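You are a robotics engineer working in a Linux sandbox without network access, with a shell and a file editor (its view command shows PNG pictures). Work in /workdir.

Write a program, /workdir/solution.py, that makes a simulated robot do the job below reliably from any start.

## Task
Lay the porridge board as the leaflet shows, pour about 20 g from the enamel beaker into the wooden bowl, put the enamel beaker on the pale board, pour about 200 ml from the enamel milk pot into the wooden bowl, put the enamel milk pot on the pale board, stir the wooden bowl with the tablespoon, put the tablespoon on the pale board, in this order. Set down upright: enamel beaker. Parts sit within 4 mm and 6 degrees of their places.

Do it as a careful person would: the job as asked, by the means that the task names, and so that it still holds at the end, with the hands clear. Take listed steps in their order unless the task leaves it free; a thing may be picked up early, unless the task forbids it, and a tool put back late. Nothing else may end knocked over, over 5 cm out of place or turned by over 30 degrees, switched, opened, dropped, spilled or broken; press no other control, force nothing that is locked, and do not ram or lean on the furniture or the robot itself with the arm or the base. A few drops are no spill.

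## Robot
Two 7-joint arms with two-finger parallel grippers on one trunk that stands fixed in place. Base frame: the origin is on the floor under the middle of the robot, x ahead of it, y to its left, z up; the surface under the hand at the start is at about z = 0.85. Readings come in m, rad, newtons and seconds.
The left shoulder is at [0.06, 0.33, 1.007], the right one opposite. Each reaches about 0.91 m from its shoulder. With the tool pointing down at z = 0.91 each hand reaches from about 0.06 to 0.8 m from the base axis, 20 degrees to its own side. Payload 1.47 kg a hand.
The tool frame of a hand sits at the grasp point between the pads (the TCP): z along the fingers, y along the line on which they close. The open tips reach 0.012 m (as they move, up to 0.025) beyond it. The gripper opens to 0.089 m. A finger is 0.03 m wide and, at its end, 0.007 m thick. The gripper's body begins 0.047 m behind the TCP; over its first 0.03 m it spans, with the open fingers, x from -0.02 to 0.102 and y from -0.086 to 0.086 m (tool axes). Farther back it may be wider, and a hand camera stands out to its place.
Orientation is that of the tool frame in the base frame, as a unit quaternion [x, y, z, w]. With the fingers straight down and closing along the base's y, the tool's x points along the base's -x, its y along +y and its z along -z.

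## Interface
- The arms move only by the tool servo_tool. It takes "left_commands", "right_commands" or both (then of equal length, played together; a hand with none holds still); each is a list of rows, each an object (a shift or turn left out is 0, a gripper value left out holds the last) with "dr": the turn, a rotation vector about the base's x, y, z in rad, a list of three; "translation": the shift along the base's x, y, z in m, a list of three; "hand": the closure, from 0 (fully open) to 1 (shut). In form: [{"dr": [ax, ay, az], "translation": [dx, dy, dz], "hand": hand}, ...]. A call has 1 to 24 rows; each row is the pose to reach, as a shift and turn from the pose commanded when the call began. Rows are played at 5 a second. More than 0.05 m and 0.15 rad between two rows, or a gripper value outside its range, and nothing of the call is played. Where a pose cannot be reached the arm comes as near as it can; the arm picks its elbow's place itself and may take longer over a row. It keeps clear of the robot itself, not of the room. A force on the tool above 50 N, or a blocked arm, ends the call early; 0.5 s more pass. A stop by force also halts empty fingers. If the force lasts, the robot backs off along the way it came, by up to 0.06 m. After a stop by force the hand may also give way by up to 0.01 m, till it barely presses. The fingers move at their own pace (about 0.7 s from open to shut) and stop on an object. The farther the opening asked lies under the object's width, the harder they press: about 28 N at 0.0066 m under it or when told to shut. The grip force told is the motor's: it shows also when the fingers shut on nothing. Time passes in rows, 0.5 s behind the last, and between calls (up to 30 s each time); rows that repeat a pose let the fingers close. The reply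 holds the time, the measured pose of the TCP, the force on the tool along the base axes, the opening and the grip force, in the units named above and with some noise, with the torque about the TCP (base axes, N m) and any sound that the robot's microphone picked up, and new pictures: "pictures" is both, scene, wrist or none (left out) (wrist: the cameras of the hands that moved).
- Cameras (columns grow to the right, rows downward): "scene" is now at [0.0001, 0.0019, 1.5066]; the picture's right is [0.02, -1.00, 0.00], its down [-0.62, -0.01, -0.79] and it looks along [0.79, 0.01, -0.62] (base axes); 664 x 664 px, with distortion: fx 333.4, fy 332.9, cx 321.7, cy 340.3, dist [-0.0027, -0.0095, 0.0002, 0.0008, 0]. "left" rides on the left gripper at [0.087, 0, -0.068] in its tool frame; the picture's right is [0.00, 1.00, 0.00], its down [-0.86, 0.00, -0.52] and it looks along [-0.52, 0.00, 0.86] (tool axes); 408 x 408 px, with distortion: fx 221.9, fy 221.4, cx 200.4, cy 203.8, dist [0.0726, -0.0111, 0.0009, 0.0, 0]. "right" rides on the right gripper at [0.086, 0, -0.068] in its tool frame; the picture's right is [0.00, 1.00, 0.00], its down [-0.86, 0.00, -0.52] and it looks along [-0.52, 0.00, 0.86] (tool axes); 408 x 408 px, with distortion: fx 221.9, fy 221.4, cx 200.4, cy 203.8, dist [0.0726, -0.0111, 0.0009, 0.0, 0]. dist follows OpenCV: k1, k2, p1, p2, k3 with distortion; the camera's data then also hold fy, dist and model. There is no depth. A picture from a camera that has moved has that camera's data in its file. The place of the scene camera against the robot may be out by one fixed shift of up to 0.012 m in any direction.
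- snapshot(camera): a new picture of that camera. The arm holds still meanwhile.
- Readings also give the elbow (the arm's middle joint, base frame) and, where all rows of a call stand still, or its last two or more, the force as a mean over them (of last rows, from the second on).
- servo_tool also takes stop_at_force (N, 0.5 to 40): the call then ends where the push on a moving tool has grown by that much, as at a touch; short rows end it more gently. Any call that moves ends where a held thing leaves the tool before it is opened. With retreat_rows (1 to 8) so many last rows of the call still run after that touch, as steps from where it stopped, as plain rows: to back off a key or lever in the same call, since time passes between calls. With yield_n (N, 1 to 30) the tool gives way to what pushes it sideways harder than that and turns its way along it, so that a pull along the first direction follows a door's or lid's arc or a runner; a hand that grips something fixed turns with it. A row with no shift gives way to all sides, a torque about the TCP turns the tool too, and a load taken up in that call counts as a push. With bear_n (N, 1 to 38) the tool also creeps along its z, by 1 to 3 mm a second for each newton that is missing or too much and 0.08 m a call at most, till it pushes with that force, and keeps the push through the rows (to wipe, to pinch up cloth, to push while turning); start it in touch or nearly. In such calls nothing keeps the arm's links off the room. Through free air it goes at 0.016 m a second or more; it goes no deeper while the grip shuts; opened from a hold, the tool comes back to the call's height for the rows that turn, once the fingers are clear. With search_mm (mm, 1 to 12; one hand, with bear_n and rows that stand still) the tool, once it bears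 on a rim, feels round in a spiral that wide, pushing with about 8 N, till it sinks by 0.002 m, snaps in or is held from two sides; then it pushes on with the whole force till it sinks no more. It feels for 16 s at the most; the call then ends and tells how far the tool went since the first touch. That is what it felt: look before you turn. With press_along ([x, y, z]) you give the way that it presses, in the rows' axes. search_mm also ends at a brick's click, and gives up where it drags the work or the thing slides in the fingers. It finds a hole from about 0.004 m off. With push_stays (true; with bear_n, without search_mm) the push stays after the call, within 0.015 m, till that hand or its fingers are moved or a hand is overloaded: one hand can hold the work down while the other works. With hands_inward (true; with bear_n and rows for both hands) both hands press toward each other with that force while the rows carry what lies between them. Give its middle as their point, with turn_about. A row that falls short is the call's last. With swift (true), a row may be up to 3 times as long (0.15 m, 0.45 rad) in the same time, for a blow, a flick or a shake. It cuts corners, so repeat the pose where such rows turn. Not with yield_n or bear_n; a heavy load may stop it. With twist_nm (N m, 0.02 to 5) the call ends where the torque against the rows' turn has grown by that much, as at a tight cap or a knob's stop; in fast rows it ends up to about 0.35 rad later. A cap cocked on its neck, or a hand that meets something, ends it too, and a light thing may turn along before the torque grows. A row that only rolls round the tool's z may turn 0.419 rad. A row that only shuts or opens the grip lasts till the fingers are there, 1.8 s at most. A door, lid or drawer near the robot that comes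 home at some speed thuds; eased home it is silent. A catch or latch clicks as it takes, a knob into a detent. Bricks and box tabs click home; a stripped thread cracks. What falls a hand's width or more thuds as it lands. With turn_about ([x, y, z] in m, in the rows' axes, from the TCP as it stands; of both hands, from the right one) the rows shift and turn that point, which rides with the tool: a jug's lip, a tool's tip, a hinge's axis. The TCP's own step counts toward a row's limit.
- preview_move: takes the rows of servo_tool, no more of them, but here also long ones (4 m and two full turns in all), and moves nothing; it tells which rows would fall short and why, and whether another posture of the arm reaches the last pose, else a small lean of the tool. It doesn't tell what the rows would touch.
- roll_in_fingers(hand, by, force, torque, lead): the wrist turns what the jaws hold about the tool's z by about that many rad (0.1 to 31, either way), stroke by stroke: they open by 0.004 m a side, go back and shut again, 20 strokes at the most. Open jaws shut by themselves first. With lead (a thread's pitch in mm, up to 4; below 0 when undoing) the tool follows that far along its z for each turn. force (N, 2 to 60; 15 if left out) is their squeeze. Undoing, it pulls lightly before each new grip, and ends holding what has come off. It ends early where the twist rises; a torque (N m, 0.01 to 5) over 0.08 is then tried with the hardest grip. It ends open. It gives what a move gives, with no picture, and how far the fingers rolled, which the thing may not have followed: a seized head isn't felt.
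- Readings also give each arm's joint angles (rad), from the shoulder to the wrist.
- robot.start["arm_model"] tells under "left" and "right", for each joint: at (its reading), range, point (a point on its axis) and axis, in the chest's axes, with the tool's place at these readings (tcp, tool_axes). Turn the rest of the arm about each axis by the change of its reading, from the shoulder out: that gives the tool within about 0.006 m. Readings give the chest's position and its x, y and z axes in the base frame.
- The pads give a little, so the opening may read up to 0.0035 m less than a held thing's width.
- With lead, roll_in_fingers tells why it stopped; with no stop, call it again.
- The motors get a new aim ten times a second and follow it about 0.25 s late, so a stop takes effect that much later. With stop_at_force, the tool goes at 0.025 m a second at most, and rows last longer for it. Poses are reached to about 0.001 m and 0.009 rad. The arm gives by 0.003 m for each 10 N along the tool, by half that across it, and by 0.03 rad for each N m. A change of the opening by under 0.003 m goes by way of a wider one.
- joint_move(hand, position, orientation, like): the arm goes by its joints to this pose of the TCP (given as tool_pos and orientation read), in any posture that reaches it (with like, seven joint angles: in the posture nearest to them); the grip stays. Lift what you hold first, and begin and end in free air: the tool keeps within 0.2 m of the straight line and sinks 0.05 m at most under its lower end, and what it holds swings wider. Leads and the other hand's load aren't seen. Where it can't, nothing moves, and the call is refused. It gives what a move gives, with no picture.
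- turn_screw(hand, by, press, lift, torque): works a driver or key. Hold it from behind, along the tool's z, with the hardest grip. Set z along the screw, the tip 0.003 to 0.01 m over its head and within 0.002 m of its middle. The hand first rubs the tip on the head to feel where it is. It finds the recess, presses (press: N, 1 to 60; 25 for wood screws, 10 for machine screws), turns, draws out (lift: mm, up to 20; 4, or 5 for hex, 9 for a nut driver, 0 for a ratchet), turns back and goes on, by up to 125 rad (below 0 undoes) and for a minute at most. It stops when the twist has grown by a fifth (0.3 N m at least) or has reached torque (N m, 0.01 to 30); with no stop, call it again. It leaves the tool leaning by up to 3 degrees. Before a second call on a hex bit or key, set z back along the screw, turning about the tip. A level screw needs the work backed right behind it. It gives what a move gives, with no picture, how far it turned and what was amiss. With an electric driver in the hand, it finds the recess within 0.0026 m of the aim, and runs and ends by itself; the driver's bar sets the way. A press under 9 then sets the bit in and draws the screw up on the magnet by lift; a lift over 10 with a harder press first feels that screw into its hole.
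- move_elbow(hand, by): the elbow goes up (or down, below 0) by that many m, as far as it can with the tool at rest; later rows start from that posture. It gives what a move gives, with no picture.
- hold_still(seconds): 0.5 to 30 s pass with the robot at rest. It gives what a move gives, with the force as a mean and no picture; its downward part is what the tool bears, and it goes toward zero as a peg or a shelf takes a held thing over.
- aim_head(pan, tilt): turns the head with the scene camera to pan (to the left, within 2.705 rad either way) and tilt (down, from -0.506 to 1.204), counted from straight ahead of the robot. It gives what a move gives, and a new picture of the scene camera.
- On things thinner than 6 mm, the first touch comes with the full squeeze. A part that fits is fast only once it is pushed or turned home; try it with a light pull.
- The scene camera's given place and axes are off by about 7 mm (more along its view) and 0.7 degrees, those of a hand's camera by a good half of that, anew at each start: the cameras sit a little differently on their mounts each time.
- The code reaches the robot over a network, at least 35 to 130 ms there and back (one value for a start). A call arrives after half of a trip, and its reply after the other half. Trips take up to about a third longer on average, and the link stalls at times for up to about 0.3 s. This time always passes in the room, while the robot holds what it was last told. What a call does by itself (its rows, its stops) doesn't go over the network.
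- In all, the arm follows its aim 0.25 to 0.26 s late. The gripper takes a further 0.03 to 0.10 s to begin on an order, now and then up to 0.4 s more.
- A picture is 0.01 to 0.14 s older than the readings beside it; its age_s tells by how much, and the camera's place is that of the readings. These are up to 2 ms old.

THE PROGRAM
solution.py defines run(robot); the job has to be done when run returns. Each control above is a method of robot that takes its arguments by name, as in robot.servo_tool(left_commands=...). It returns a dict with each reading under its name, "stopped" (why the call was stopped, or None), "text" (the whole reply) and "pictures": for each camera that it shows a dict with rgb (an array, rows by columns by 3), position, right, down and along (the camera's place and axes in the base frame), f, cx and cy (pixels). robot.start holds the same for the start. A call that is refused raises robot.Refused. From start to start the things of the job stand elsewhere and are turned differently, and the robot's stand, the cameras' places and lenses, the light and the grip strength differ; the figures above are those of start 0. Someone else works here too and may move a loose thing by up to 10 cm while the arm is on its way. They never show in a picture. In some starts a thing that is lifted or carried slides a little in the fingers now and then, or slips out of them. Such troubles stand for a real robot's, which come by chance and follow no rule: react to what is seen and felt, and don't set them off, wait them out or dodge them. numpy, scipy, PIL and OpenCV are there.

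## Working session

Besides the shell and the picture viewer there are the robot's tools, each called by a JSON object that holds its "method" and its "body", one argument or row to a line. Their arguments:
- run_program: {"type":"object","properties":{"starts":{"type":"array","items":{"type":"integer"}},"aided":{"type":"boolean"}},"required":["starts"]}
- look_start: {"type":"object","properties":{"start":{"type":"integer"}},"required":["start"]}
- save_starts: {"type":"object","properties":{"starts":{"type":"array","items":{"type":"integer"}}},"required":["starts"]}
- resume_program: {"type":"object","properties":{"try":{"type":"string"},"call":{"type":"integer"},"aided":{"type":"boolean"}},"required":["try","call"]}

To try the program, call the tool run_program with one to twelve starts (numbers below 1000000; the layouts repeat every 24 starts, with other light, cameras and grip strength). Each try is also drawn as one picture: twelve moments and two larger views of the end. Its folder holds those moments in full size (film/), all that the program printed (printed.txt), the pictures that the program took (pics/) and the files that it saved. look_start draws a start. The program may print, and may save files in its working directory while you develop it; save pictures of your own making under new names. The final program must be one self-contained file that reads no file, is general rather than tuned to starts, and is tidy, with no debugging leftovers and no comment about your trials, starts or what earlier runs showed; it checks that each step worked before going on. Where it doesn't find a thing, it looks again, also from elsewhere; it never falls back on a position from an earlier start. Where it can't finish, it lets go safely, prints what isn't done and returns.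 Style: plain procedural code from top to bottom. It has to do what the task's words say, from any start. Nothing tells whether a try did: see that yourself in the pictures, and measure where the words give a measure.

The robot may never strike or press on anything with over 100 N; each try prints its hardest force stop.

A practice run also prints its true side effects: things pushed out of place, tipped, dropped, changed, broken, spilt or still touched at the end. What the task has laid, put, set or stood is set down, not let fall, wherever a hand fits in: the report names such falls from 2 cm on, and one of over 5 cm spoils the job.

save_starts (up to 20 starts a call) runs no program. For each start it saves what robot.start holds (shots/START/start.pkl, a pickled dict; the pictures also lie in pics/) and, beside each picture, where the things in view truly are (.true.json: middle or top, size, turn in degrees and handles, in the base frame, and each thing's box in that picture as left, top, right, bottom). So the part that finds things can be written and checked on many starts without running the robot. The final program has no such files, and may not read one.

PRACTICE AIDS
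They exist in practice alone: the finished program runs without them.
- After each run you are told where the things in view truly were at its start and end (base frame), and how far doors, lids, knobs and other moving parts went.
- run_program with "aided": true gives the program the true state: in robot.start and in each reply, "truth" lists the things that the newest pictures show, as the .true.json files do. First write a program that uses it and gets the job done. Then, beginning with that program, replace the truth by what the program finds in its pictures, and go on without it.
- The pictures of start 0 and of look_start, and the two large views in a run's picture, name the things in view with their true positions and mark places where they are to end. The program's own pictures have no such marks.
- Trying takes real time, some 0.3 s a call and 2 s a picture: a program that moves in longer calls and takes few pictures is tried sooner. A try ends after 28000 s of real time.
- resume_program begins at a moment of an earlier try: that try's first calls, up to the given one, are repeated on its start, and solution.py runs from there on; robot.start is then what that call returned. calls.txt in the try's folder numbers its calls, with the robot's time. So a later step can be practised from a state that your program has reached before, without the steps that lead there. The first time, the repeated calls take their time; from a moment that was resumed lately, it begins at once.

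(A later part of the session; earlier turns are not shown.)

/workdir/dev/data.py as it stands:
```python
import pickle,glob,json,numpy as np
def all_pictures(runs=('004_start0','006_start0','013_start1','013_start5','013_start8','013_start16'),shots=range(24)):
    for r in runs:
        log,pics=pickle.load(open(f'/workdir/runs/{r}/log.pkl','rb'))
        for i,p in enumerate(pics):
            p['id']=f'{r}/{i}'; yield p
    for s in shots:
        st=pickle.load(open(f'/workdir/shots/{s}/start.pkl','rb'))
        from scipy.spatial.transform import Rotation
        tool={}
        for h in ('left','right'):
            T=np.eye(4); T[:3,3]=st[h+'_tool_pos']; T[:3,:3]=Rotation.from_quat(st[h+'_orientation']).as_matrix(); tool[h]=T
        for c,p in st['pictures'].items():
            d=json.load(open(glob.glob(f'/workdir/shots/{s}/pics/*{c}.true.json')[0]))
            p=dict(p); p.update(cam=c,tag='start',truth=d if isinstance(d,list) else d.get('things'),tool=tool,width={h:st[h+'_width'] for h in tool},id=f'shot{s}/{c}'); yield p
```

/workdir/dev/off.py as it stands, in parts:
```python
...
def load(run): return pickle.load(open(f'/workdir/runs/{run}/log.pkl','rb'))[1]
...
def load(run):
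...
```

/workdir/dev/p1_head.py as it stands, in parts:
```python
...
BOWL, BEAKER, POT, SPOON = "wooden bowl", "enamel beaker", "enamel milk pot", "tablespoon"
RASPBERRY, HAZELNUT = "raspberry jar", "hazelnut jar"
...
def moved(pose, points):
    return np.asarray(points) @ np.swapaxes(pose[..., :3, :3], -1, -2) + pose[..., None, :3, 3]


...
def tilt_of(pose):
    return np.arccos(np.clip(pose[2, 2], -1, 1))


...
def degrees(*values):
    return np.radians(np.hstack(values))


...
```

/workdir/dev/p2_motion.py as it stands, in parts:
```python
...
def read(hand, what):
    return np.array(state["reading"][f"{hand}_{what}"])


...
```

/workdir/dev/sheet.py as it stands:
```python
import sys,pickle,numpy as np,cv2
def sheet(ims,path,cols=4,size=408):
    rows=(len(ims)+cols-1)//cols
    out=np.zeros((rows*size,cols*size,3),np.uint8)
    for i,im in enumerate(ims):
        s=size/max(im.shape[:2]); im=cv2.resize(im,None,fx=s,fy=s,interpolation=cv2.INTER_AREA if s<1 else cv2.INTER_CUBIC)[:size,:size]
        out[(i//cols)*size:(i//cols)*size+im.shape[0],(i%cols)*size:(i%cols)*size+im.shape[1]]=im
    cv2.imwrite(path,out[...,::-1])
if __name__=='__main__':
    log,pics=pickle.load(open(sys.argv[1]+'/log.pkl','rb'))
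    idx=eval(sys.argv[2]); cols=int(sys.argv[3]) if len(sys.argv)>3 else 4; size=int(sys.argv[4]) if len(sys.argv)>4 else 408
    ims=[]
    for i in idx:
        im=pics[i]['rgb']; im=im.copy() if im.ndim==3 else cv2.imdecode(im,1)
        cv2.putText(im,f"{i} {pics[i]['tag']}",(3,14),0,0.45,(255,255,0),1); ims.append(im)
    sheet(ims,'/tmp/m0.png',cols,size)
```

View /tmp/m0.png

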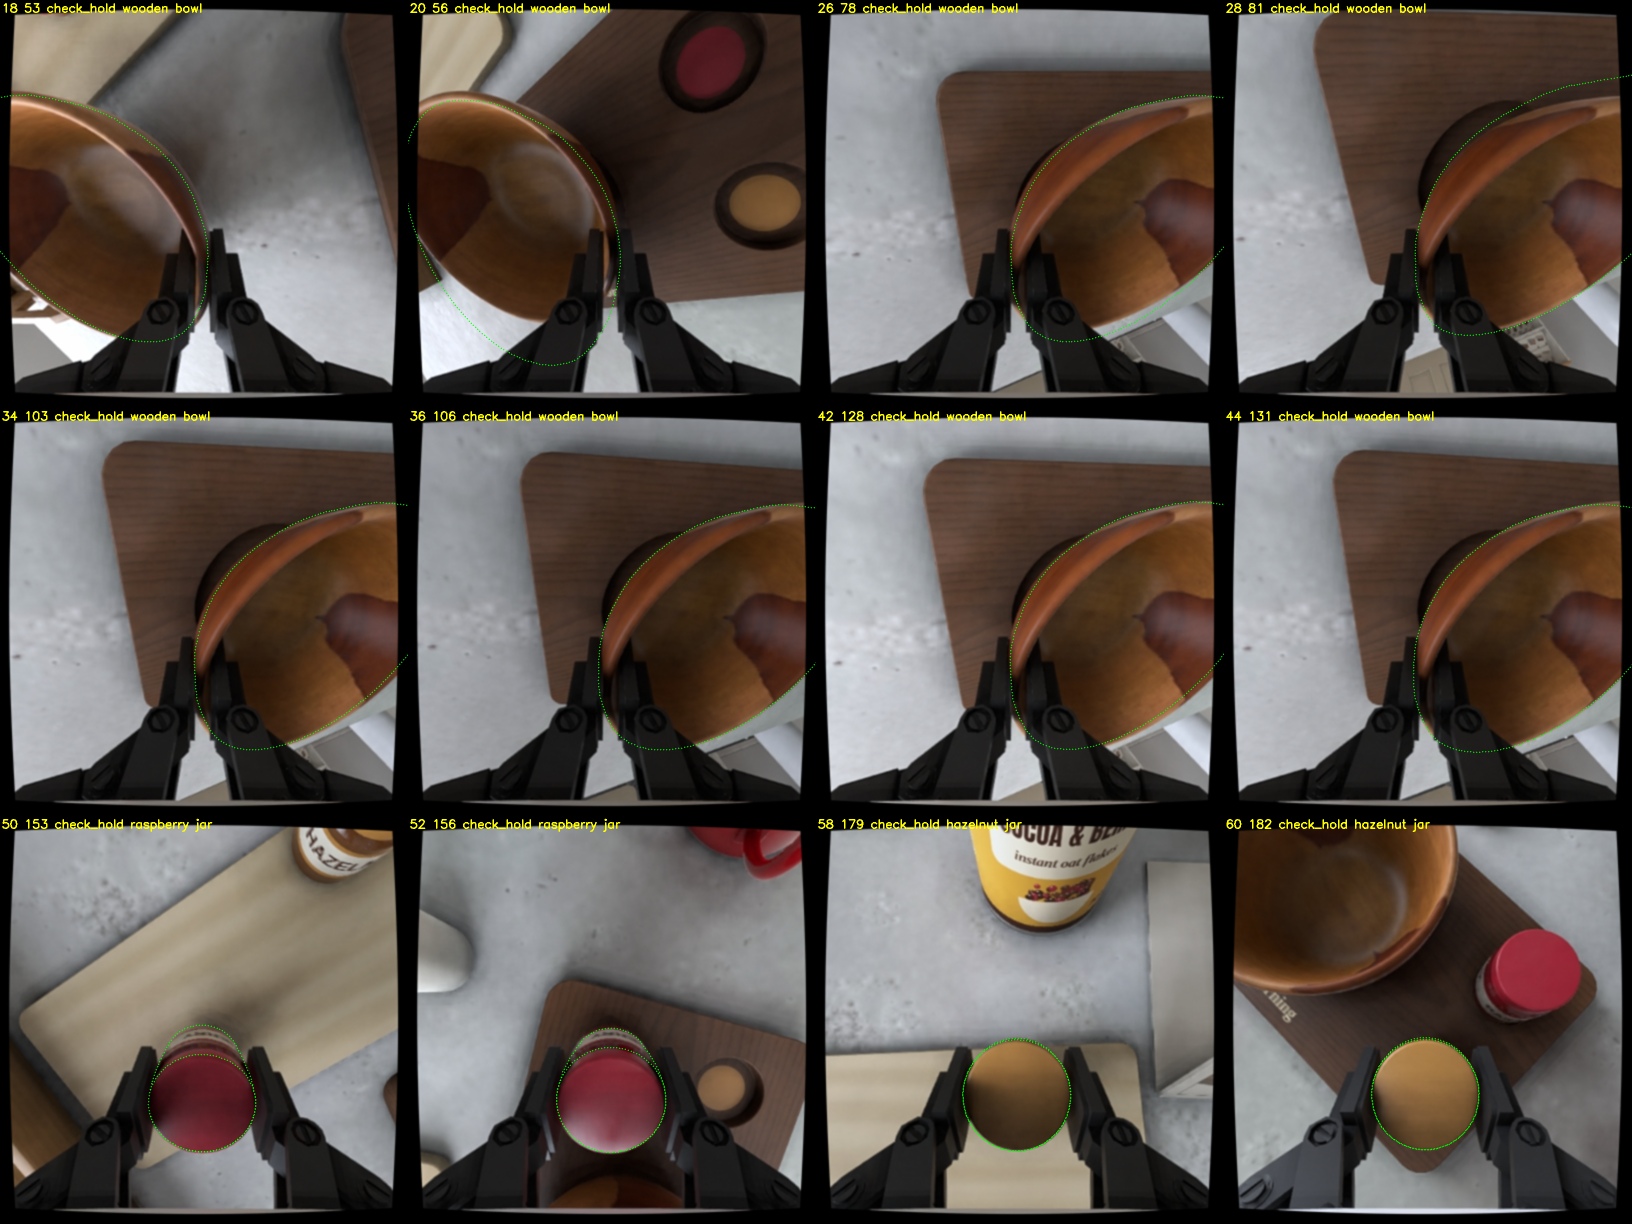

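```bash
cd /workdir; cat > /tmp/v2.py <<'E'
exec(open('/workdir/dev/off.py').read())
import sys
OFF={POT:(0.02,0,0.05),SPOON:(0,0,0.0095),BOWL:(0,0,0.0315),BEAKER:(0,0,0.0425),RASPBERRY:(0,0,.026),HAZELNUT:(0,0,.026)}
for run in sys.argv[1:]:
    P=pickle.load(open(f'/workdir/runs/{run}/log.pkl','rb'))[1]; print(run); first=None
    for i,p in enumerate(P):
        n=p['held']
        if not n: first=None; continue
        if first is None: first=p['grip']; print(' ',n)
        t=[t for t in p['truth'] or () if t['name']==n]
        if not t: continue
        t=t[0]; T=p['tool'][p['hand']]; c=moved(np.linalg.inv(T),[t['centre']])[0]
        print('    ',i,p['tag'],'true-first (tool mm)',np.round(1000*(c-moved(first,[OFF[n]])[0]),1),'tilt true %d by first %.1f'%(t['tilt'],np.degrees(tilt_of(T@first))),'width %.4f'%p['width'][p['hand']])
E
python3 /tmp/v2.py 014_start0 014_start1 014_start23 014_start5 | grep -v keep_track
```

```text
014_start0
  wooden bowl
     18 53 check_hold true-first (tool mm) [ 1.6  0.6 -2.3] tilt true 3 by first 0.3 width 0.0071
     20 56 check_hold true-first (tool mm) [-2.1  0.  15.9] tilt true 11 by first 12.9 width 0.0071
  wooden bowl
     26 78 check_hold true-first (tool mm) [ 3.1 -0.5 -0.9] tilt true 6 by first 0.3 width 0.0073
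     28 81 check_hold true-first (tool mm) [ 2.8 -0.2 -1.1] tilt true 2 by first 6.0 width 0.0073
  wooden bowl
     34 103 check_hold true-first (tool mm) [-0.2 -0.7 -1.2] tilt true 2 by first 0.1 width 0.0073
     36 106 check_hold true-first (tool mm) [-0.1 -1.1 -1.2] tilt true 0 by first 2.2 width 0.0073
  wooden bowl
     42 128 check_hold true-first (tool mm) [-0.1 -1.4 -3. ] tilt true 2 by first 0.1 width 0.0070
     44 131 check_hold true-first (tool mm) [-0.4 -1.3 -2.3] tilt true 1 by first 2.2 width 0.0070
  raspberry jar
     50 153 check_hold true-first (tool mm) [ 0.4 -0.2  0.1] tilt true 0 by first 0.0 width 0.0472
     52 156 check_hold true-first (tool mm) [-0.5  0.3  0.5] tilt true 6 by first 5.6 width 0.0472
  hazelnut jar
     58 179 check_hold true-first (tool mm) [-0.3 -0.3  0.6] tilt true 1 by first 0.2 width 0.0479
     60 182 check_hold true-first (tool mm) [-0.7 -0.6  1.3] tilt true 1 by first 1.0 width 0.0479
  enamel beaker
     66 205 check_hold true-first (tool mm) [-0.8  0.4 -0.2] tilt true 0 by first 0.1 width 0.0546
     68 209 check_hold true-first (tool mm) [0.  0.3 0.9] tilt true 114 by first 114.3 width 0.0546
     70 213 check_hold true-first (tool mm) [-0.4  0.3  1.3] tilt true 11 by first 10.8 width 0.0546
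  enamel milk pot
     75 233 check_hold true-first (tool mm) [-1.7  5.9  4.4] tilt true 6 by first 1.1 width 0.0083
     77 237 check_hold true-first (tool mm) [-2.4  5.2  5.4] tilt true 95 by first 89.5 width 0.0083
     79 241 check_hold true-first (tool mm) [0.3 5.8 8.7] tilt true 17 by first 10.1 width 0.0074
  tablespoon
     84 261 check_hold true-first (tool mm) [-0.9  0.2 -0.6] tilt true 1 by first 0.4 width 0.0170
     86 265 check_hold true-first (tool mm) [-1.2  0.   0.5] tilt true 2 by first 2.0 width 0.0170
014_start1
  wooden bowl
     16 43 check_hold true-first (tool mm) [ 0.4 -0.3 -3. ] tilt true 2 by first 0.3 width 0.0076
     18 46 check_hold true-first (tool mm) [-1.3 -0.1  3.4] tilt true 2 by first 3.6 width 0.0073
  raspberry jar
     24 68 check_hold true-first (tool mm) [ 0.9 -0.2  1.3] tilt true 0 by first 0.3 width 0.0476
     26 71 check_hold true-first (tool mm) [0.1 0.4 1.1] tilt true 4 by first 3.6 width 0.0476
  hazelnut jar
     32 94 check_hold true-first (tool mm) [-1.1  0.2 -5.8] tilt true 16 by first 0.2 width 0.0504
     34 97 check_hold true-first (tool mm) [-1.3  0.  -5.3] tilt true 8 by first 15.9 width 0.0504
  hazelnut jar
     40 119 check_hold true-first (tool mm) [ 5.5  0.4 -3.8] tilt true 20 by first 0.2 width 0.0480
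     42 122 check_hold true-first (tool mm) [ 5.9  0.4 -3.2] tilt true 19 by first 2.8 width 0.0480
  hazelnut jar
     48 144 check_hold true-first (tool mm) [ 8.   0.6 -2.3] tilt true 21 by first 0.2 width 0.0473
     50 147 check_hold true-first (tool mm) [ 8.4  0.2 -2.6] tilt true 20 by first 1.0 width 0.0473
  hazelnut jar
     56 169 check_hold true-first (tool mm) [ 8.4  0.1 -2.2] tilt true 20 by first 0.3 width 0.0475
     58 172 check_hold true-first (tool mm) [ 8.1 -0.2 -3.2] tilt true 20 by first 0.6 width 0.0475
  enamel beaker
     64 194 check_hold true-first (tool mm) [ 0.7 -0.2  2. ] tilt true 0 by first 0.2 width 0.0546
     66 198 check_hold true-first (tool mm) [1.3 0.6 2.4] tilt true 111 by first 112.1 width 0.0546
     68 202 check_hold true-first (tool mm) [1.  0.1 2.8] tilt true 2 by first 2.2 width 0.0546
  enamel milk pot
     73 222 check_hold true-first (tool mm) [-1.5  6.6  5.7] tilt true 6 by first 0.9 width 0.0084
     75 224 check_hold true-first (tool mm) [-0.7  5.7  4.9] tilt true 6 by first 0.9 width 0.0084
     77 227 check_hold true-first (tool mm) [-1.7  6.1  5.9] tilt true 13 by first 12.0 width 0.0081
  enamel milk pot
     82 249 check_hold true-first (tool mm) [0.6 4.7 3.5] tilt true 6 by first 1.0 width 0.0079
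     84 253 check_hold true-first (tool mm) [0.3 2.4 1.1] tilt true 86 by first 83.9 width 0.0079
     86 257 check_hold true-first (tool mm) [-1.2  3.6  4.6] tilt true 18 by first 20.2 width 0.0070
  tablespoon
     91 277 check_hold true-first (tool mm) [0.5 0.6 0.8] tilt true 0 by first 0.2 width 0.0165
  tablespoon
     97 296 check_hold true-first (tool mm) [0.  0.2 1.2] tilt true 1 by first 0.4 width 0.0165
  tablespoon
     103 315 check_hold true-first (tool mm) [-0.   0.2  0.2] tilt true 0 by first 0.1 width 0.0164
     105 319 check_hold true-first (tool mm) [ 0.4 -0.8 -0.3] tilt true 53 by first 53.6 width 0.0164
     107 323 check_hold true-first (tool mm) [ 0.8 -0.4  0.1] tilt true 6 by first 7.0 width 0.0164
014_start23
  wooden bowl
     16 43 check_hold true-first (tool mm) [ 1.1 -0.6 -1.3] tilt true 3 by first 0.2 width 0.0074
     18 46 check_hold true-first (tool mm) [ 0.1 -0.5 -0.7] tilt true 0 by first 2.4 width 0.0074
  raspberry jar
     24 68 check_hold true-first (tool mm) [ 0.5 -0.4  0.7] tilt true 0 by first 0.1 width 0.0477
     26 71 check_hold true-first (tool mm) [ 0.8 -0.2  0.9] tilt true 1 by first 0.9 width 0.0477
  hazelnut jar
     32 93 check_hold true-first (tool mm) [-0.2  0.2  1. ] tilt true 0 by first 0.2 width 0.0477
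  hazelnut jar
     38 112 check_hold true-first (tool mm) [-0.5 -0.6 -1.1] tilt true 0 by first 0.2 width 0.0476
     40 115 check_hold true-first (tool mm) [-0.7 -0.2 -1.4] tilt true 5 by first 5.1 width 0.0476
  enamel beaker
     46 137 check_hold true-first (tool mm) [ 0.5  0.  -0.5] tilt true 1 by first 0.2 width 0.0547
     48 141 check_hold true-first (tool mm) [ 0.1 -0.2  0.1] tilt true 1 by first 0.9 width 0.0547
  enamel beaker
     52 159 check_hold true-first (tool mm) [-0.1  0.   0.5] tilt true 1 by first 0.4 width 0.0539
     54 163 check_hold true-first (tool mm) [0.1 0.2 0.2] tilt true 114 by first 113.1 width 0.0539
     56 167 check_hold true-first (tool mm) [-0.5  0.3 -0.1] tilt true 3 by first 2.8 width 0.0539
  enamel milk pot
     61 187 check_hold true-first (tool mm) [-0.9 -4.5  1.9] tilt true 7 by first 1.6 width 0.0076
     63 191 check_hold true-first (tool mm) [-0.2 -4.9  2.5] tilt true 4 by first 1.9 width 0.0076
  enamel milk pot
     67 209 check_hold true-first (tool mm) [ 0.5 -2.5  2. ] tilt true 6 by first 1.5 width 0.0072
     69 213 check_hold true-first (tool mm) [ 0.9 -1.3  1. ] tilt true 87 by first 84.3 width 0.0072
     71 217 check_hold true-first (tool mm) [ 0.6 -2.6  2.4] tilt true 2 by first 5.2 width 0.0072
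  tablespoon
     77 241 check_hold true-first (tool mm) [ 0.4 -1.1  0.6] tilt true 0 by first 0.4 width 0.0160
     79 245 check_hold true-first (tool mm) [ 7.3 -0.2  4.6] tilt true 12 by first 7.0 width 0.0148
  tablespoon
     83 263 check_hold true-first (tool mm) [-1.4 -1.5 -2.6] tilt true 1 by first 0.4 width 0.0159
     85 267 check_hold true-first (tool mm) [-2.1 -0.6 -1.5] tilt true 46 by first 46.3 width 0.0159
     87 271 check_hold true-first (tool mm) [-2.5 -1.2 -1.8] tilt true 3 by first 3.6 width 0.0159
014_start5
  wooden bowl
     16 43 check_hold true-first (tool mm) [ 0.1 -1.4 -1.4] tilt true 2 by first 0.3 width 0.0072
     18 46 check_hold true-first (tool mm) [ 0.5 -0.7 -2. ] tilt true 5 by first 3.1 width 0.0072
  wooden bowl
     24 68 check_hold true-first (tool mm) [ 0.2 -1.1 -3.3] tilt true 3 by first 0.4 width 0.0074
     26 71 check_hold true-first (tool mm) [ 0.  -0.5 -3.1] tilt true 3 by first 4.6 width 0.0074
  wooden bowl
     32 93 check_hold true-first (tool mm) [-0.4 -0.1 -3.2] tilt true 3 by first 0.3 width 0.0078
     34 96 check_hold true-first (tool mm) [-0.8 -0.8 -3.1] tilt true 7 by first 6.1 width 0.0078
  wooden bowl
     40 118 check_hold true-first (tool mm) [-0.  -0.9 -4.5] tilt true 2 by first 0.3 width 0.0071
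     42 121 check_hold true-first (tool mm) [ 0.  -0.7 -3.5] tilt true 4 by first 3.3 width 0.0071
```

```bash
cd /workdir; for s in 1 23; do echo == $s; grep -v "   picture\|chose .* None\|move ended.*as was asked\|   stopped:\|rated\|there?\|^left_\|^right_" runs/014_start$s/printed.txt | cut -c1-190 | head -100; done
```

```text
== 1
['stopped', 'text', 'taken', 'truth', 'pictures']
[32 49|134]     porridge board [0.5027 0.0298 0.85  ] | err mm [-0.3 -0.2  0. ] yaw -89/-89 tilt 0.0/0
[32 49|134]     pale board [0.7195 0.2356 0.85  ] | err mm [-0.5  0.6  0.5] yaw 90/-90 tilt 0.0/0
[32 49|134]     wooden bowl [0.5356 0.2739 0.85  ] | err mm [-0.4  0.9 -0.5] yaw 0/-96 tilt 0.0/0
[32 49|134]     enamel milk pot [ 0.5558 -0.2303  0.85  ] | err mm [-1.5 -0.3 -0. ] yaw 150/150 tilt 0.0/0
[32 49|134]     raspberry jar [0.7253 0.312  0.861 ] | err mm [-0.7 -0.   0. ] yaw 0/-164 tilt 0.0/0
[32 49|134]     hazelnut jar [0.6768 0.0595 0.8563] | err mm [-0.8  0.5  0.1] yaw 1/-172 tilt 18.0/16
[32 49|134]     enamel beaker [ 0.6788 -0.0318  0.85  ] | err mm [-1.2  1.2 -0.5] yaw 0/-67 tilt 0.0/0
[32 49|134]     tablespoon [ 0.6241 -0.3663  0.85  ] | err mm [-0.9  0.7  0.5] yaw 1/2 tilt 0.0/0
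[32 49|134] STEP lay the wooden bowl on the porridge board
[33 49|156] chose left wooden bowl cost 0.45 room 0.031 arm 0.183 margin 0.64 jerk 0.15 reach 0.380 of 94
[33 49|157] chose right wooden bowl cost 0.84 room 0.074 arm 0.161 margin 0.73 jerk 0.21 reach 0.588 of 77
[35 72|168] chose left wooden bowl cost 0.41 room 0.031 arm 0.183 margin 0.54 jerk 0.14 reach 0.379 of 95
[41 81|180] grasped wooden bowl 0.0076 [-0.0004  0.0003 -0.0004] | err mm [-0.8 -0.4 -0.5] yaw 0/-96 tilt 0.0/0
[43 82|184] hold wooden bowl score 0.64 width 0.0076 moved mm [-1.7 -3.2 -1.4] deg [-3.6 -1.2 -1.3] | err mm [-1.  -4.4 -4. ] yaw -2/-98 tilt 3.7/2
[44 82|189] chose left wooden bowl cost 0.16 room 0.052 arm 0.192 margin 0.66 jerk 0.10 reach 0.350 of 26
[46 85|195] hold wooden bowl score 0.66 width 0.0073 moved mm [-0.2  2.2 -1.7] deg [ 2.1 -0.2  0.9] | err mm [-1.7  0.5  0.1] yaw 2/-93 tilt 2.0/2
[49 89|201] lowered wooden bowl 0.0007 [ 0.0009 -0.0002] True
[55 98|213] in recess? wooden bowl [-0.0005  0.002  -0.0004] 1.277966382547348 | err mm [-0.2  0.7 -1. ] yaw 1/-94 tilt 1.3/0
[55 98|213] STEP lay the raspberry jar on the porridge board
[58 102|223] chose left raspberry jar cost 0.57 room 0.027 arm 0.123 margin 0.91 jerk 0.14 reach 0.563 of 91
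[60 108|232] chose left raspberry jar cost 0.48 room 0.027 arm 0.122 margin 1.15 jerk 0.11 reach 0.563 of 92
[66 118|245] grasped raspberry jar 0.0476 [0.0002 0.0005 0.0004] | err mm [-1.  -0.3  0. ] yaw -0/-164 tilt 0.0/0
[68 119|249] hold raspberry jar score 0.81 width 0.0476 moved mm [ 0.  -1.1  0.9] deg [ 2.   3.  -0.1] | err mm [-1.2 -0.6  1.8] yaw 0/-163 tilt 3.4/0
[69 119|252] chose left raspberry jar cost 0.73 room 0.029 arm 0.117 margin 1.27 jerk 0.10 reach 0.561 of 16
[71 124|264] hold raspberry jar score 0.74 width 0.0476 moved mm [ 0.6 -2.5  4. ] deg [ 5.2  1.6 -0. ] | err mm [ 0.1 -2.5  6. ] yaw -44/153 tilt 5.5/4
[74 128|271] lowered raspberry jar 0.0093 [0.     0.0005] True
[75 145|309] felt time: 145.1
rig [ 0.0007 -0.0039  0.0052]
[81 153|324] in recess? raspberry jar [ 0.0006  0.     -0.0009] 1.0304921893056327 | err mm [-0.5 -0.2 -0.9] yaw -44/152 tilt 1.0/0
[81 153|324] STEP lay the hazelnut jar on the porridge board
[84 158|334] chose left hazelnut jar cost 2.06 room 0.018 arm 0.107 margin 0.84 jerk 0.15 reach 0.554 of 56
[84 158|335] chose right hazelnut jar cost 3.16 room 0.017 arm 0.118 margin 0.48 jerk 0.27 reach 0.624 of 37
[86 164|343] chose left hazelnut jar cost 1.23 room 0.022 arm 0.117 margin 1.20 jerk 0.15 reach 0.581 of 79
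[92 173|356] grasped hazelnut jar 0.0506 [ 0.0002  0.0014 -0.0003] | err mm [-1.1 -5.8 -5. ] yaw 1/-172 tilt 0.0/16
[94 174|360] hold hazelnut jar score 0.79 width 0.0504 moved mm [-6.1  2.4  4.5] deg [14.   7.4 -0.1] | err mm [-4.3 -0.1 -0.5] yaw 2/-172 tilt 16.0/16
[95 174|364] chose left hazelnut jar cost 1.49 room 0.022 arm 0.160 margin 0.83 jerk 0.23 reach 0.581 of 10
[97 180|375] hold hazelnut jar score 0.81 width 0.0504 moved mm [-2.9 -1.1 -1.6] deg [-4.5  4.5 -0.1] | err mm [-1.6 -5.3 -2.1] yaw 105/-67 tilt 6.3/8
[100 184|381] lowered hazelnut jar 0.0042 [-0.0007 -0.0007] True
[106 194|398] in recess? hazelnut jar [0.0062 0.001  0.001 ] 2.7396122692780103 | err mm [-0.4 -6.1 -5.1] yaw 105/-63 tilt 2.7/19
[109 198|409] chose left hazelnut jar cost 0.77 room 0.023 arm 0.174 margin 0.80 jerk 0.17 reach 0.548 of 82
[109 198|411] chose right hazelnut jar cost 0.52 room 0.023 arm 0.153 margin 0.64 jerk 0.14 reach 0.393 of 83
[111 205|423] chose right hazelnut jar cost 0.40 room 0.023 arm 0.154 margin 0.57 jerk 0.15 reach 0.393 of 78
[117 214|438] grasped hazelnut jar 0.0492 [-0.0004  0.0006 -0.0003] | err mm [-1.8 -6.  -6. ] yaw 105/-63 tilt 0.0/19
[119 215|442] hold hazelnut jar score 0.58 width 0.0480 moved mm [1.2 1.5 2.5] deg [ 2.4 -0.3  0. ] | err mm [-1.9 -0.9 -2.9] yaw 105/-69 tilt 2.3/20
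[120 215|446] chose right hazelnut jar cost 0.37 room 0.024 arm 0.153 margin 0.74 jerk 0.13 reach 0.379 of 49
[122 218|452] hold hazelnut jar score 0.53 width 0.0480 moved mm [0.  0.9 1.1] deg [-1.4  1.4 -0.1] | err mm [-2.3 -0.5 -1.3] yaw 105/-69 tilt 2.1/19
[125 222|459] lowered hazelnut jar 0.0043 [-0.0003  0.0004] True
[131 228|471] in recess? hazelnut jar [-0.0006 -0.0009  0.0039] 6.618424982499196 | err mm [-4.1 -2.5 -2.3] yaw 105/-69 tilt 6.6/21
[134 232|481] chose left hazelnut jar cost 0.81 room 0.023 arm 0.171 margin 0.79 jerk 0.18 reach 0.550 of 86
[134 232|482] chose right hazelnut jar cost 0.58 room 0.023 arm 0.153 margin 0.60 jerk 0.14 reach 0.394 of 76
[136 239|492] chose right hazelnut jar cost 0.42 room 0.023 arm 0.154 margin 0.57 jerk 0.15 reach 0.394 of 90
[142 247|505] grasped hazelnut jar 0.0473 [ 0.0003 -0.      0.001 ] | err mm [-5.  -4.5 -6. ] yaw 105/-69 tilt 0.0/21
[144 248|508] hold hazelnut jar score 0.57 width 0.0473 moved mm [4.1 3.1 3.5] deg [ 0.3 -1.  -0.1] | err mm [-1.1 -1.2 -1.4] yaw 105/-68 tilt 1.0/21
[145 248|512] chose right hazelnut jar cost 0.31 room 0.027 arm 0.153 margin 0.72 jerk 0.12 reach 0.373 of 43
[147 251|517] hold hazelnut jar score 0.55 width 0.0473 moved mm [0.3 0.3 0.1] deg [ 0.1 -0.  -0. ] | err mm [-0.7 -1.5 -1.7] yaw 105/-68 tilt 0.1/20
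[150 254|523] lowered hazelnut jar 0.0043 [ 0.0004 -0.0003] True
[156 262|536] in recess? hazelnut jar [-0.0009 -0.001   0.0046] 7.494515675416255 | err mm [-4.2 -2.7 -1.6] yaw 105/-68 tilt 7.5/20
[159 265|545] chose left hazelnut jar cost 0.82 room 0.023 arm 0.171 margin 0.79 jerk 0.18 reach 0.554 of 86
[159 265|547] chose right hazelnut jar cost 0.59 room 0.023 arm 0.153 margin 0.59 jerk 0.14 reach 0.394 of 80
[161 271|555] chose right hazelnut jar cost 0.42 room 0.023 arm 0.154 margin 0.58 jerk 0.15 reach 0.394 of 89
[167 280|567] grasped hazelnut jar 0.0475 [ 0.     -0.0001  0.0006] | err mm [-5.3 -4.9 -6. ] yaw 105/-68 tilt 0.0/20
[169 281|571] hold hazelnut jar score 0.52 width 0.0475 moved mm [4.3 3.7 4. ] deg [-0.2 -0.7  0. ] | err mm [-0.8 -1.3 -0.9] yaw 105/-68 tilt 0.8/20
[170 281|575] chose right hazelnut jar cost 0.30 room 0.028 arm 0.153 margin 0.71 jerk 0.12 reach 0.370 of 40
[172 284|581] hold hazelnut jar score 0.67 width 0.0475 moved mm [-0.5 -0.9 -1. ] deg [ 1.8 -1.  -0.2] | err mm [-0.6 -2.1 -2.7] yaw 105/-68 tilt 2.2/20
[175 288|587] lowered hazelnut jar 0.0044 [ 0.     -0.0006] True
[181 294|599] in recess? hazelnut jar [ 0.0001 -0.0022  0.0012] 0.6335205070863437 | err mm [-2.1 -0.8 -4.8] yaw 105/-69 tilt 0.6/20
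[181 294|599] STEP pour 20 g from the enamel beaker
[184 298|610] chose left enamel beaker cost 2.35 room 0.016 arm 0.063 margin 0.68 jerk 0.24 reach 0.573 of 36
[186 304|620] chose left enamel beaker cost 2.26 room 0.019 arm 0.087 margin 0.97 jerk 0.36 reach 0.590 of 35
[192 315|639] grasped enamel beaker 0.0546 [-0.0006 -0.0006  0.0004] | err mm [-1.9  0.9 -0.5] yaw 0/-67 tilt 0.0/0
[194 316|644] hold enamel beaker score 0.75 width 0.0546 moved mm [ 0.  -0.6  4. ] deg [ 0.1 -0.4 -0. ] | err mm [-1.9 -1.3  4.4] yaw -0/-67 tilt 0.6/0
[195 316|648] chose left enamel beaker cost 1.11 room 0.017 arm 0.122 margin 0.97 jerk 0.24 reach 0.587 of 5
[198 325|687] hold enamel beaker score 0.52 width 0.0546 moved mm [-1.5 -1.3 -0.6] deg [ 0.9 -1.1  0.5] | err mm [2.7 1.2 0.5] yaw -112/-63 tilt 110.2/111
[199 329|711] STEP put the enamel beaker on the pale board
[200 329|715] chose left enamel beaker cost 0.99 room 0.044 arm 0.116 margin 1.01 jerk 0.17 reach 0.476 of 36
[202 335|728] hold enamel beaker score 0.75 width 0.0546 moved mm [-0.4 -0.1  1.4] deg [0.4 0.3 0. ] | err mm [-1.7 -1.3  4.5] yaw 0/-66 tilt 0.8/2
[205 338|734] lowered enamel beaker 0.0044 [0.0001 0.0002] True
[209 343|743] on pale? enamel beaker [ 0.0019 -0.0363  0.011 ] | err mm [ 0.8  0.6 -0.5] yaw -0/-67 tilt 0.0/0
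[209 343|743] STEP pour 200 ml from the enamel milk pot
[212 347|753] chose left enamel milk pot cost 3.70 room 0.016 arm 0.144 margin 0.86 jerk 0.26 reach 0.634 of 37
[214 353|762] chose left enamel milk pot cost 3.32 room 0.017 arm 0.132 margin 0.77 jerk 0.23 reach 0.640 of 40
[220 360|773] grasped enamel milk pot 0.0091 [0.0005 0.0012 0.0019] | err mm [-1.5 -0.8  0. ] yaw 150/150 tilt 0.0/0
[222 361|776] hold enamel milk pot score 0.52 width 0.0084 moved mm [-9.5 11.8  1.5] deg [ 8.   8.5 -1.6] | err mm [-3.2 15.5 11.1] yaw 149/152 tilt 12.3/6
[223 361|779] no way left enamel milk pot 24 0
[223 361|779] recover the enamel milk pot sits badly in the fingers
[224 361|781] hold enamel milk pot score 0.57 width 0.0084 moved mm [ 1.   0.2 -2.6] deg [-0.4  0.4  0.1] | err mm [-3.2 15.7  7.6] yaw 149/152 tilt 12.4/6
[225 361|785] chose left enamel milk pot cost 3.15 room 0.019 arm 0.161 margin 0.51 jerk 0.26 reach 0.632 of 11
[227 368|798] hold enamel milk pot score 0.59 width 0.0081 moved mm [-0.2 -0.5  2.8] deg [0.7 2.9 0.4] | err mm [-16.3   3.6   9.8] yaw -149/-146 tilt 2.9/13
[230 370|803] lowered enamel milk pot 0.0136 [-0.0009  0.0017] True
[235 377|829] moved: enamel milk pot [0.3236 0.0928 0.899 ]
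[239 384|840] chose left enamel milk pot cost 1.62 room 0.017 arm 0.144 margin 0.70 jerk 0.27 reach 0.578 of 66
[241 388|850] chose left enamel milk pot cost 1.65 room 0.017 arm 0.144 margin 0.38 jerk 0.27 reach 0.578 of 61
[247 399|867] grasped enamel milk pot 0.0079 [0.0001 0.0006 0.0004] | err mm [-1.  -0.8  0. ] yaw -162/-162 tilt 0.0/0
[249 400|870] hold enamel milk pot score 0.47 width 0.0079 moved mm [-13.4  -2.    4.9] deg [-5.6 10.2 -2.3] | err mm [-14.    3.8  12.3] yaw -164/-161 tilt 12.1/6
[250 400|873] chose left enamel milk pot cost 1.17 room 0.017 arm 0.151 margin 0.93 jerk 0.17 reach 0.504 of 10
[253 408|919] hold enamel milk pot score 0.43 width 0.0079 moved mm [0.7 0.7 0.3] deg [-0.   0.6 -8.7] | err mm [-6.7 16.9 -2.3] yaw 142/162 tilt 87.7/86
[254 412|980] STEP put the enamel milk pot on the pale board
[255 412|986] chose left enamel milk pot cost 0.77 room 0.032 arm 0.122 margin 0.95 jerk 0.17 reach 0.572 of 44
[257 416|1013] hold enamel milk pot score 0.53 width 0.0070 moved mm [-2.2  1.8  3.1] deg [-1.2  0.1  0.4] | err mm [-5.5 17.1 15.8] yaw 121/121 tilt 1.3/18
== 23
['stopped', 'text', 'taken', 'truth', 'pictures']
[32 50|252]     porridge board [ 0.5298 -0.0505  0.85  ] | err mm [-0.2 -0.5 -0. ] yaw -90/-90 tilt 0.0/0
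[32 50|252]     pale board [0.7272 0.1396 0.85  ] | err mm [0.2 0.6 0.5] yaw 88/-92 tilt 0.0/0
[32 50|252]     wooden bowl [0.4788 0.2062 0.85  ] | err mm [-0.2  0.2 -0.5] yaw -0/-4 tilt 0.0/0
[32 50|252]     enamel milk pot [ 0.5196 -0.2857  0.85  ] | err mm [-0.4 -0.7  0. ] yaw 90/90 tilt 0.0/0
[32 50|252]     raspberry jar [0.6887 0.2476 0.861 ] | err mm [-0.3  0.6  0. ] yaw 0/57 tilt 0.0/0
[32 50|252]     hazelnut jar [0.7544 0.1356 0.861 ] | err mm [ 0.4 -0.4  0. ] yaw -0/-10 tilt 0.0/0
[32 50|252]     enamel beaker [ 0.6544 -0.2858  0.85  ] | err mm [ 1.4 -0.8 -0.5] yaw 0/159 tilt 0.0/0
[32 50|252]     tablespoon [ 0.5638 -0.4144  0.85  ] | err mm [-0.2 -1.4  0.5] yaw 165/165 tilt 0.0/0
[32 50|252] STEP lay the wooden bowl on the porridge board
[33 50|285] chose left wooden bowl cost 0.45 room 0.029 arm 0.151 margin 0.57 jerk 0.15 reach 0.436 of 80
[33 50|286] chose right wooden bowl cost 0.57 room 0.042 arm 0.134 margin 0.90 jerk 0.21 reach 0.578 of 69
[35 85|297] chose left wooden bowl cost 0.41 room 0.029 arm 0.151 margin 0.45 jerk 0.14 reach 0.436 of 74
[41 96|312] grasped wooden bowl 0.0074 [-0.0021 -0.0012  0.0009] | err mm [-0.4  0.2 -0.5] yaw -0/-4 tilt 0.0/0
[43 97|316] hold wooden bowl score 0.63 width 0.0074 moved mm [-1.3  1.2  1.1] deg [-1.8 -1.7 -0.2] | err mm [-1.7 -0.2  0.1] yaw 0/-5 tilt 2.4/3
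[44 97|320] chose left wooden bowl cost 0.19 room 0.046 arm 0.142 margin 0.59 jerk 0.12 reach 0.418 of 20
[46 100|326] hold wooden bowl score 0.65 width 0.0074 moved mm [-0.4 -0.3 -0.8] deg [-0.4  0.1 -0.3] | err mm [-1.4  0.2 -0.2] yaw -0/-6 tilt 0.5/0
[49 105|335] lowered wooden bowl -0.0005 [-0.0005 -0.0001] True
[55 114|348] in recess? wooden bowl [-0.0017  0.0015  0.0004] 0.8290585446000536 | err mm [-0.1  0.9 -0.1] yaw 0/-5 tilt 0.8/0
[55 114|348] STEP lay the raspberry jar on the porridge board
[58 118|359] chose left raspberry jar cost 0.61 room 0.026 arm 0.129 margin 0.91 jerk 0.19 reach 0.595 of 71
[58 118|360] no way right raspberry jar 120 64
[60 125|371] chose left raspberry jar cost 0.57 room 0.026 arm 0.128 margin 1.04 jerk 0.16 reach 0.595 of 85
[66 135|384] grasped raspberry jar 0.0477 [-0.0015  0.0002  0.0008] | err mm [-0.6  0.4  0. ] yaw 0/57 tilt 0.0/0
[68 136|387] hold raspberry jar score 0.53 width 0.0477 moved mm [-0.9  1.6 -2.1] deg [ 0.5  0.  -0. ] | err mm [-1.5  2.1 -1.6] yaw -0/58 tilt 0.5/0
[69 136|391] chose left raspberry jar cost 0.56 room 0.026 arm 0.129 margin 1.27 jerk 0.13 reach 0.595 of 10
[71 142|402] hold raspberry jar score 0.60 width 0.0477 moved mm [ 0.3 -0.3 -0. ] deg [-0.6 -0.2 -0.1] | err mm [-1.1  2.2 -1.6] yaw 0/58 tilt 1.1/1
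[74 146|411] lowered raspberry jar -0.0013 [-0.0001  0.0003] True
[80 154|425] in recess? raspberry jar [ 0.0005  0.0007 -0.0008] 0.45149302531811114 | err mm [ 0.3  0.  -0.8] yaw -0/58 tilt 0.5/0
[80 154|425] STEP lay the hazelnut jar on the porridge board
[83 158|434] chose left hazelnut jar cost 1.89 room 0.011 arm 0.124 margin 0.91 jerk 0.18 reach 0.606 of 58
[83 158|435] chose right hazelnut jar cost 4.17 room 0.009 arm 0.035 margin 0.54 jerk 0.35 reach 0.616 of 10
[85 164|444] chose left hazelnut jar cost 1.70 room 0.011 arm 0.123 margin 1.21 jerk 0.12 reach 0.602 of 56
[91 173|456] grasped hazelnut jar 0.0477 [0.0009 0.     0.0008] | err mm [-0.2 -0.7 -0. ] yaw 0/-10 tilt 0.0/0
[93 174|459] hold hazelnut jar score 0.65 width 0.0477 moved mm [-2.5  0.1  1.6] deg [ 3.3 13.2  0. ] | err mm [-2.5  0.4  2.6] yaw 0/-10 tilt 13.6/0
[94 174|463] chose left hazelnut jar cost 2.00 room 0.013 arm 0.167 margin 1.19 jerk 0.18 reach 0.604 of 8
[95 176|466] move ended left stopped in row 8 (left hand): the held thing left the tool; the commanded pose is now the measured one 0.39503557906371384 [ 0.017  0.511  0.469  1.377 -0.377  0
[95 176|466] recover the hazelnut jar could not be carried all the way
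[102 185|484] chose left hazelnut jar cost 1.70 room 0.011 arm 0.124 margin 0.90 jerk 0.17 reach 0.599 of 57
[102 185|485] chose right hazelnut jar cost 3.82 room 0.013 arm 0.064 margin 0.42 jerk 0.34 reach 0.635 of 21
[104 191|492] chose left hazelnut jar cost 1.57 room 0.011 arm 0.123 margin 1.24 jerk 0.11 reach 0.599 of 56
[110 198|505] grasped hazelnut jar 0.0476 [ 0.001  -0.0005 -0.001 ] | err mm [-0.9 -1.   0. ] yaw -0/-6 tilt 0.0/0
[112 199|508] hold hazelnut jar score 0.65 width 0.0476 moved mm [-0.9 -0.1  2.9] deg [ 2.6  3.9 -0. ] | err mm [-0.5 -1.   2.1] yaw 0/-6 tilt 4.9/0
[113 199|512] chose left hazelnut jar cost 2.09 room 0.012 arm 0.163 margin 1.23 jerk 0.19 reach 0.599 of 12
[115 205|522] hold hazelnut jar score 0.65 width 0.0476 moved mm [-2.5 -0.3 -3.6] deg [ 1.2 -3.8  0. ] | err mm [-2.1 -0.9 -1.7] yaw 45/39 tilt 4.4/5
[118 209|530] lowered hazelnut jar -0.0010 [-0.0025  0.0006] True
[124 217|543] in recess? hazelnut jar [-0.0018 -0.0001 -0.0004] 0.34210555345202864 | err mm [ 0.1  0.1 -0.4] yaw 45/39 tilt 0.3/0
[124 217|543] STEP pour 20 g from the enamel beaker
[127 221|552] chose right enamel beaker cost 2.79 room 0.010 arm 0.118 margin 0.56 jerk 0.34 reach 0.572 of 60
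[129 225|560] chose right enamel beaker cost 2.91 room 0.009 arm 0.116 margin 0.49 jerk 0.35 reach 0.571 of 61
[135 237|577] grasped enamel beaker 0.0547 [-0.      0.0006  0.0005] | err mm [ 1.2 -0.3 -0.5] yaw -0/159 tilt 0.0/0
[137 238|580] hold enamel beaker score 0.73 width 0.0547 moved mm [0.8 0.7 0.2] deg [ 1.1  0.3 -0.1] | err mm [ 0.8  0.9 -0.5] yaw -0/159 tilt 1.3/1
[138 238|584] chose right enamel beaker cost 1.43 room 0.018 arm 0.138 margin 0.50 jerk 0.15 reach 0.564 of 23
[141 246|600] hold enamel beaker score 0.76 width 0.0547 moved mm [-0.7  0.  -1.3] deg [ 0.1 -0.1  0.1] | err mm [ 0.3  0.5 -1.2] yaw 0/159 tilt 0.3/1
[144 250|607] lowered enamel beaker -0.0009 [ 0.0002 -0.    ] True
[149 257|624] chose left enamel beaker cost 1.86 room 0.017 arm 0.123 margin 0.46 jerk 0.30 reach 0.567 of 18
[151 262|633] chose left enamel beaker cost 2.32 room 0.017 arm 0.099 margin 0.26 jerk 0.26 reach 0.567 of 17
[157 273|652] grasped enamel beaker 0.0539 [-0.0001 -0.0004  0.0005] | err mm [-1.4  0.3 -0.5] yaw -0/159 tilt 0.0/0
[159 274|657] hold enamel beaker score 0.74 width 0.0539 moved mm [0.9 0.9 4.3] deg [-1.4 -0.1  0.2] | err mm [1.2 1.2 4.6] yaw 0/159 tilt 1.7/1
[160 274|660] chose left enamel beaker cost 1.03 room 0.017 arm 0.136 margin 0.45 jerk 0.18 reach 0.566 of 3
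[163 283|707] hold enamel beaker score 0.61 width 0.0539 moved mm [0.3 0.9 0.7] deg [-1.2  0.6  0.2] | err mm [-1.4 -3.3  0.4] yaw -42/146 tilt 110.7/114
[164 287|726] STEP put the enamel beaker on the pale board
[165 287|730] chose left enamel beaker cost 1.40 room 0.040 arm 0.077 margin 0.87 jerk 0.08 reach 0.558 of 30
[167 293|745] hold enamel beaker score 0.71 width 0.0539 moved mm [ 0.  -1.4  0.4] deg [0.1 0.  0.1] | err mm [-0.  -0.2  4. ] yaw 58/-143 tilt 0.4/3
[170 297|752] lowered enamel beaker 0.0046 [0.0001 0.0007] True
[174 304|763] on pale? enamel beaker [ 0.0027 -0.0351  0.011 ] | err mm [ 0.4 -0.1 -0.5] yaw 58/-143 tilt 0.0/0
[174 304|763] STEP pour 200 ml from the enamel milk pot
[177 312|775] no way left enamel milk pot 120 0
[177 312|775] no way left enamel milk pot 360 0
[177 312|777] chose right enamel milk pot cost 0.89 room 0.048 arm 0.186 margin 0.86 jerk 0.17 reach 0.572 of 75
[179 315|785] chose right enamel milk pot cost 0.91 room 0.048 arm 0.186 margin 0.57 jerk 0.18 reach 0.572 of 76
[185 326|800] grasped enamel milk pot 0.0076 [ 0.0007  0.     -0.0007] | err mm [-0.3 -0.5  0. ] yaw 90/90 tilt 0.0/0
[187 327|804] hold enamel milk pot score 0.62 width 0.0076 moved mm [-3.3 -3.2 -2.4] deg [ 0.7  1.7 -1.2] | err mm [ 1.8 -2.3 -0.4] yaw 89/88 tilt 3.4/7
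[188 327|808] chose right enamel milk pot cost 0.89 room 0.045 arm 0.216 margin 0.97 jerk 0.15 reach 0.574 of 48
[191 334|823] hold enamel milk pot score 0.61 width 0.0076 moved mm [-3.4  2.5  1.8] deg [-0.3  2.4 -0.3] | err mm [-1.1 -0.4  2.1] yaw 90/90 tilt 2.3/4
[194 338|830] lowered enamel milk pot 0.0021 [ 0.0017 -0.0002] True
[199 345|846] chose left enamel milk pot cost 1.89 room 0.015 arm 0.163 margin 0.79 jerk 0.18 reach 0.597 of 67
[201 350|856] chose left enamel milk pot cost 2.03 room 0.015 arm 0.163 margin 0.37 jerk 0.19 reach 0.597 of 68
[207 360|870] grasped enamel milk pot 0.0072 [-0.0008 -0.0011 -0.0004] | err mm [-0.4  0.4  0. ] yaw 87/89 tilt 0.0/0
[209 361|874] hold enamel milk pot score 0.53 width 0.0072 moved mm [ 2.   4.2 -0.1] deg [ 3.5 -3.6  0.4] | err mm [-0.7  4.7  3.1] yaw 88/92 tilt 6.0/6
[210 361|878] chose left enamel milk pot cost 1.69 room 0.015 arm 0.178 margin 0.86 jerk 0.20 reach 0.580 of 2
[213 370|927] hold enamel milk pot score 0.52 width 0.0072 moved mm [1.1 1.7 2.7] deg [ 1.  -0.5 -1.2] | err mm [-4.1  3.2  3. ] yaw 149/147 tilt 88.7/87
[214 374|1000] STEP put the enamel milk pot on the pale board
[215 374|1004] moved: wooden bowl [0.4764 0.0072 0.8975]
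[215 374|1004] chose left enamel milk pot cost 3.54 room 0.028 arm 0.094 margin 0.82 jerk 0.22 reach 0.638 of 11
[217 380|1020] hold enamel milk pot score 0.54 width 0.0072 moved mm [ 2.4  2.7 -0.8] deg [ 2.1 -1.1  1.4] | err mm [-1.6 -0.5 -0.6] yaw -121/-118 tilt 2.4/2
[220 384|1030] lowered enamel milk pot -0.0008 [ 0.001  -0.0005] True
[224 390|1043] on pale? enamel milk pot [-0.1006  0.0138  0.011 ] | err mm [-0.5 -0.8  0. ] yaw -120/-119 tilt 0.0/0
[224 390|1043] STEP stir the wooden bowl
[227 394|1054] moved: wooden bowl [0.5181 0.0031 0.8975]
[231 403|1068] chose right tablespoon cost 2.48 room 0.048 arm 0.191 margin 0.92 jerk 0.16 reach 0.579 of 32
[233 406|1075] chose right tablespoon cost 2.46 room 0.048 arm 0.191 margin 0.60 jerk 0.17 reach 0.579 of 32
[239 414|1087] grasped tablespoon 0.016 [-0.0014 -0.0009 -0.    ] | err mm [0.2 0.1 0.5] yaw 166/165 tilt 0.0/0
[241 415|1090] hold tablespoon score 0.47 width 0.0160 moved mm [-0.9  3.5 -2.3] deg [ 2.5  6.5 -2.2] | err mm [-1.4  2.5 -1.7] yaw 163/165 tilt 7.0/0
[242 415|1095] chose right tablespoon cost 1.66 room 0.045 arm 0.188 margin 1.15 jerk 0.16 reach 0.564 of 32
[245 423|1111] hold tablespoon score 0.60 width 0.0148 moved mm [-3.7  9.4  0.6] deg [10.5  6.2  2. ] | err mm [-1.3 -0.1  1.8] yaw -58/-58 tilt 12.2/12
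[248 428|1119] lowered tablespoon 0.0020 [-0.0005  0.0001] True
[253 434|1134] chose left tablespoon cost 2.83 room 0.010 arm 0.186 margin 0.24 jerk 0.15 reach 0.598 of 48
[255 439|1142] chose left tablespoon cost 2.79 room 0.010 arm 0.186 margin 0.24 jerk 0.16 reach 0.598 of 49
[261 447|1156] grasped tablespoon 0.0159 [ 0.0003  0.0007 -0.0016] | err mm [-1.2 -5.5  0.5] yaw -60/-60 tilt 0.0/0
```

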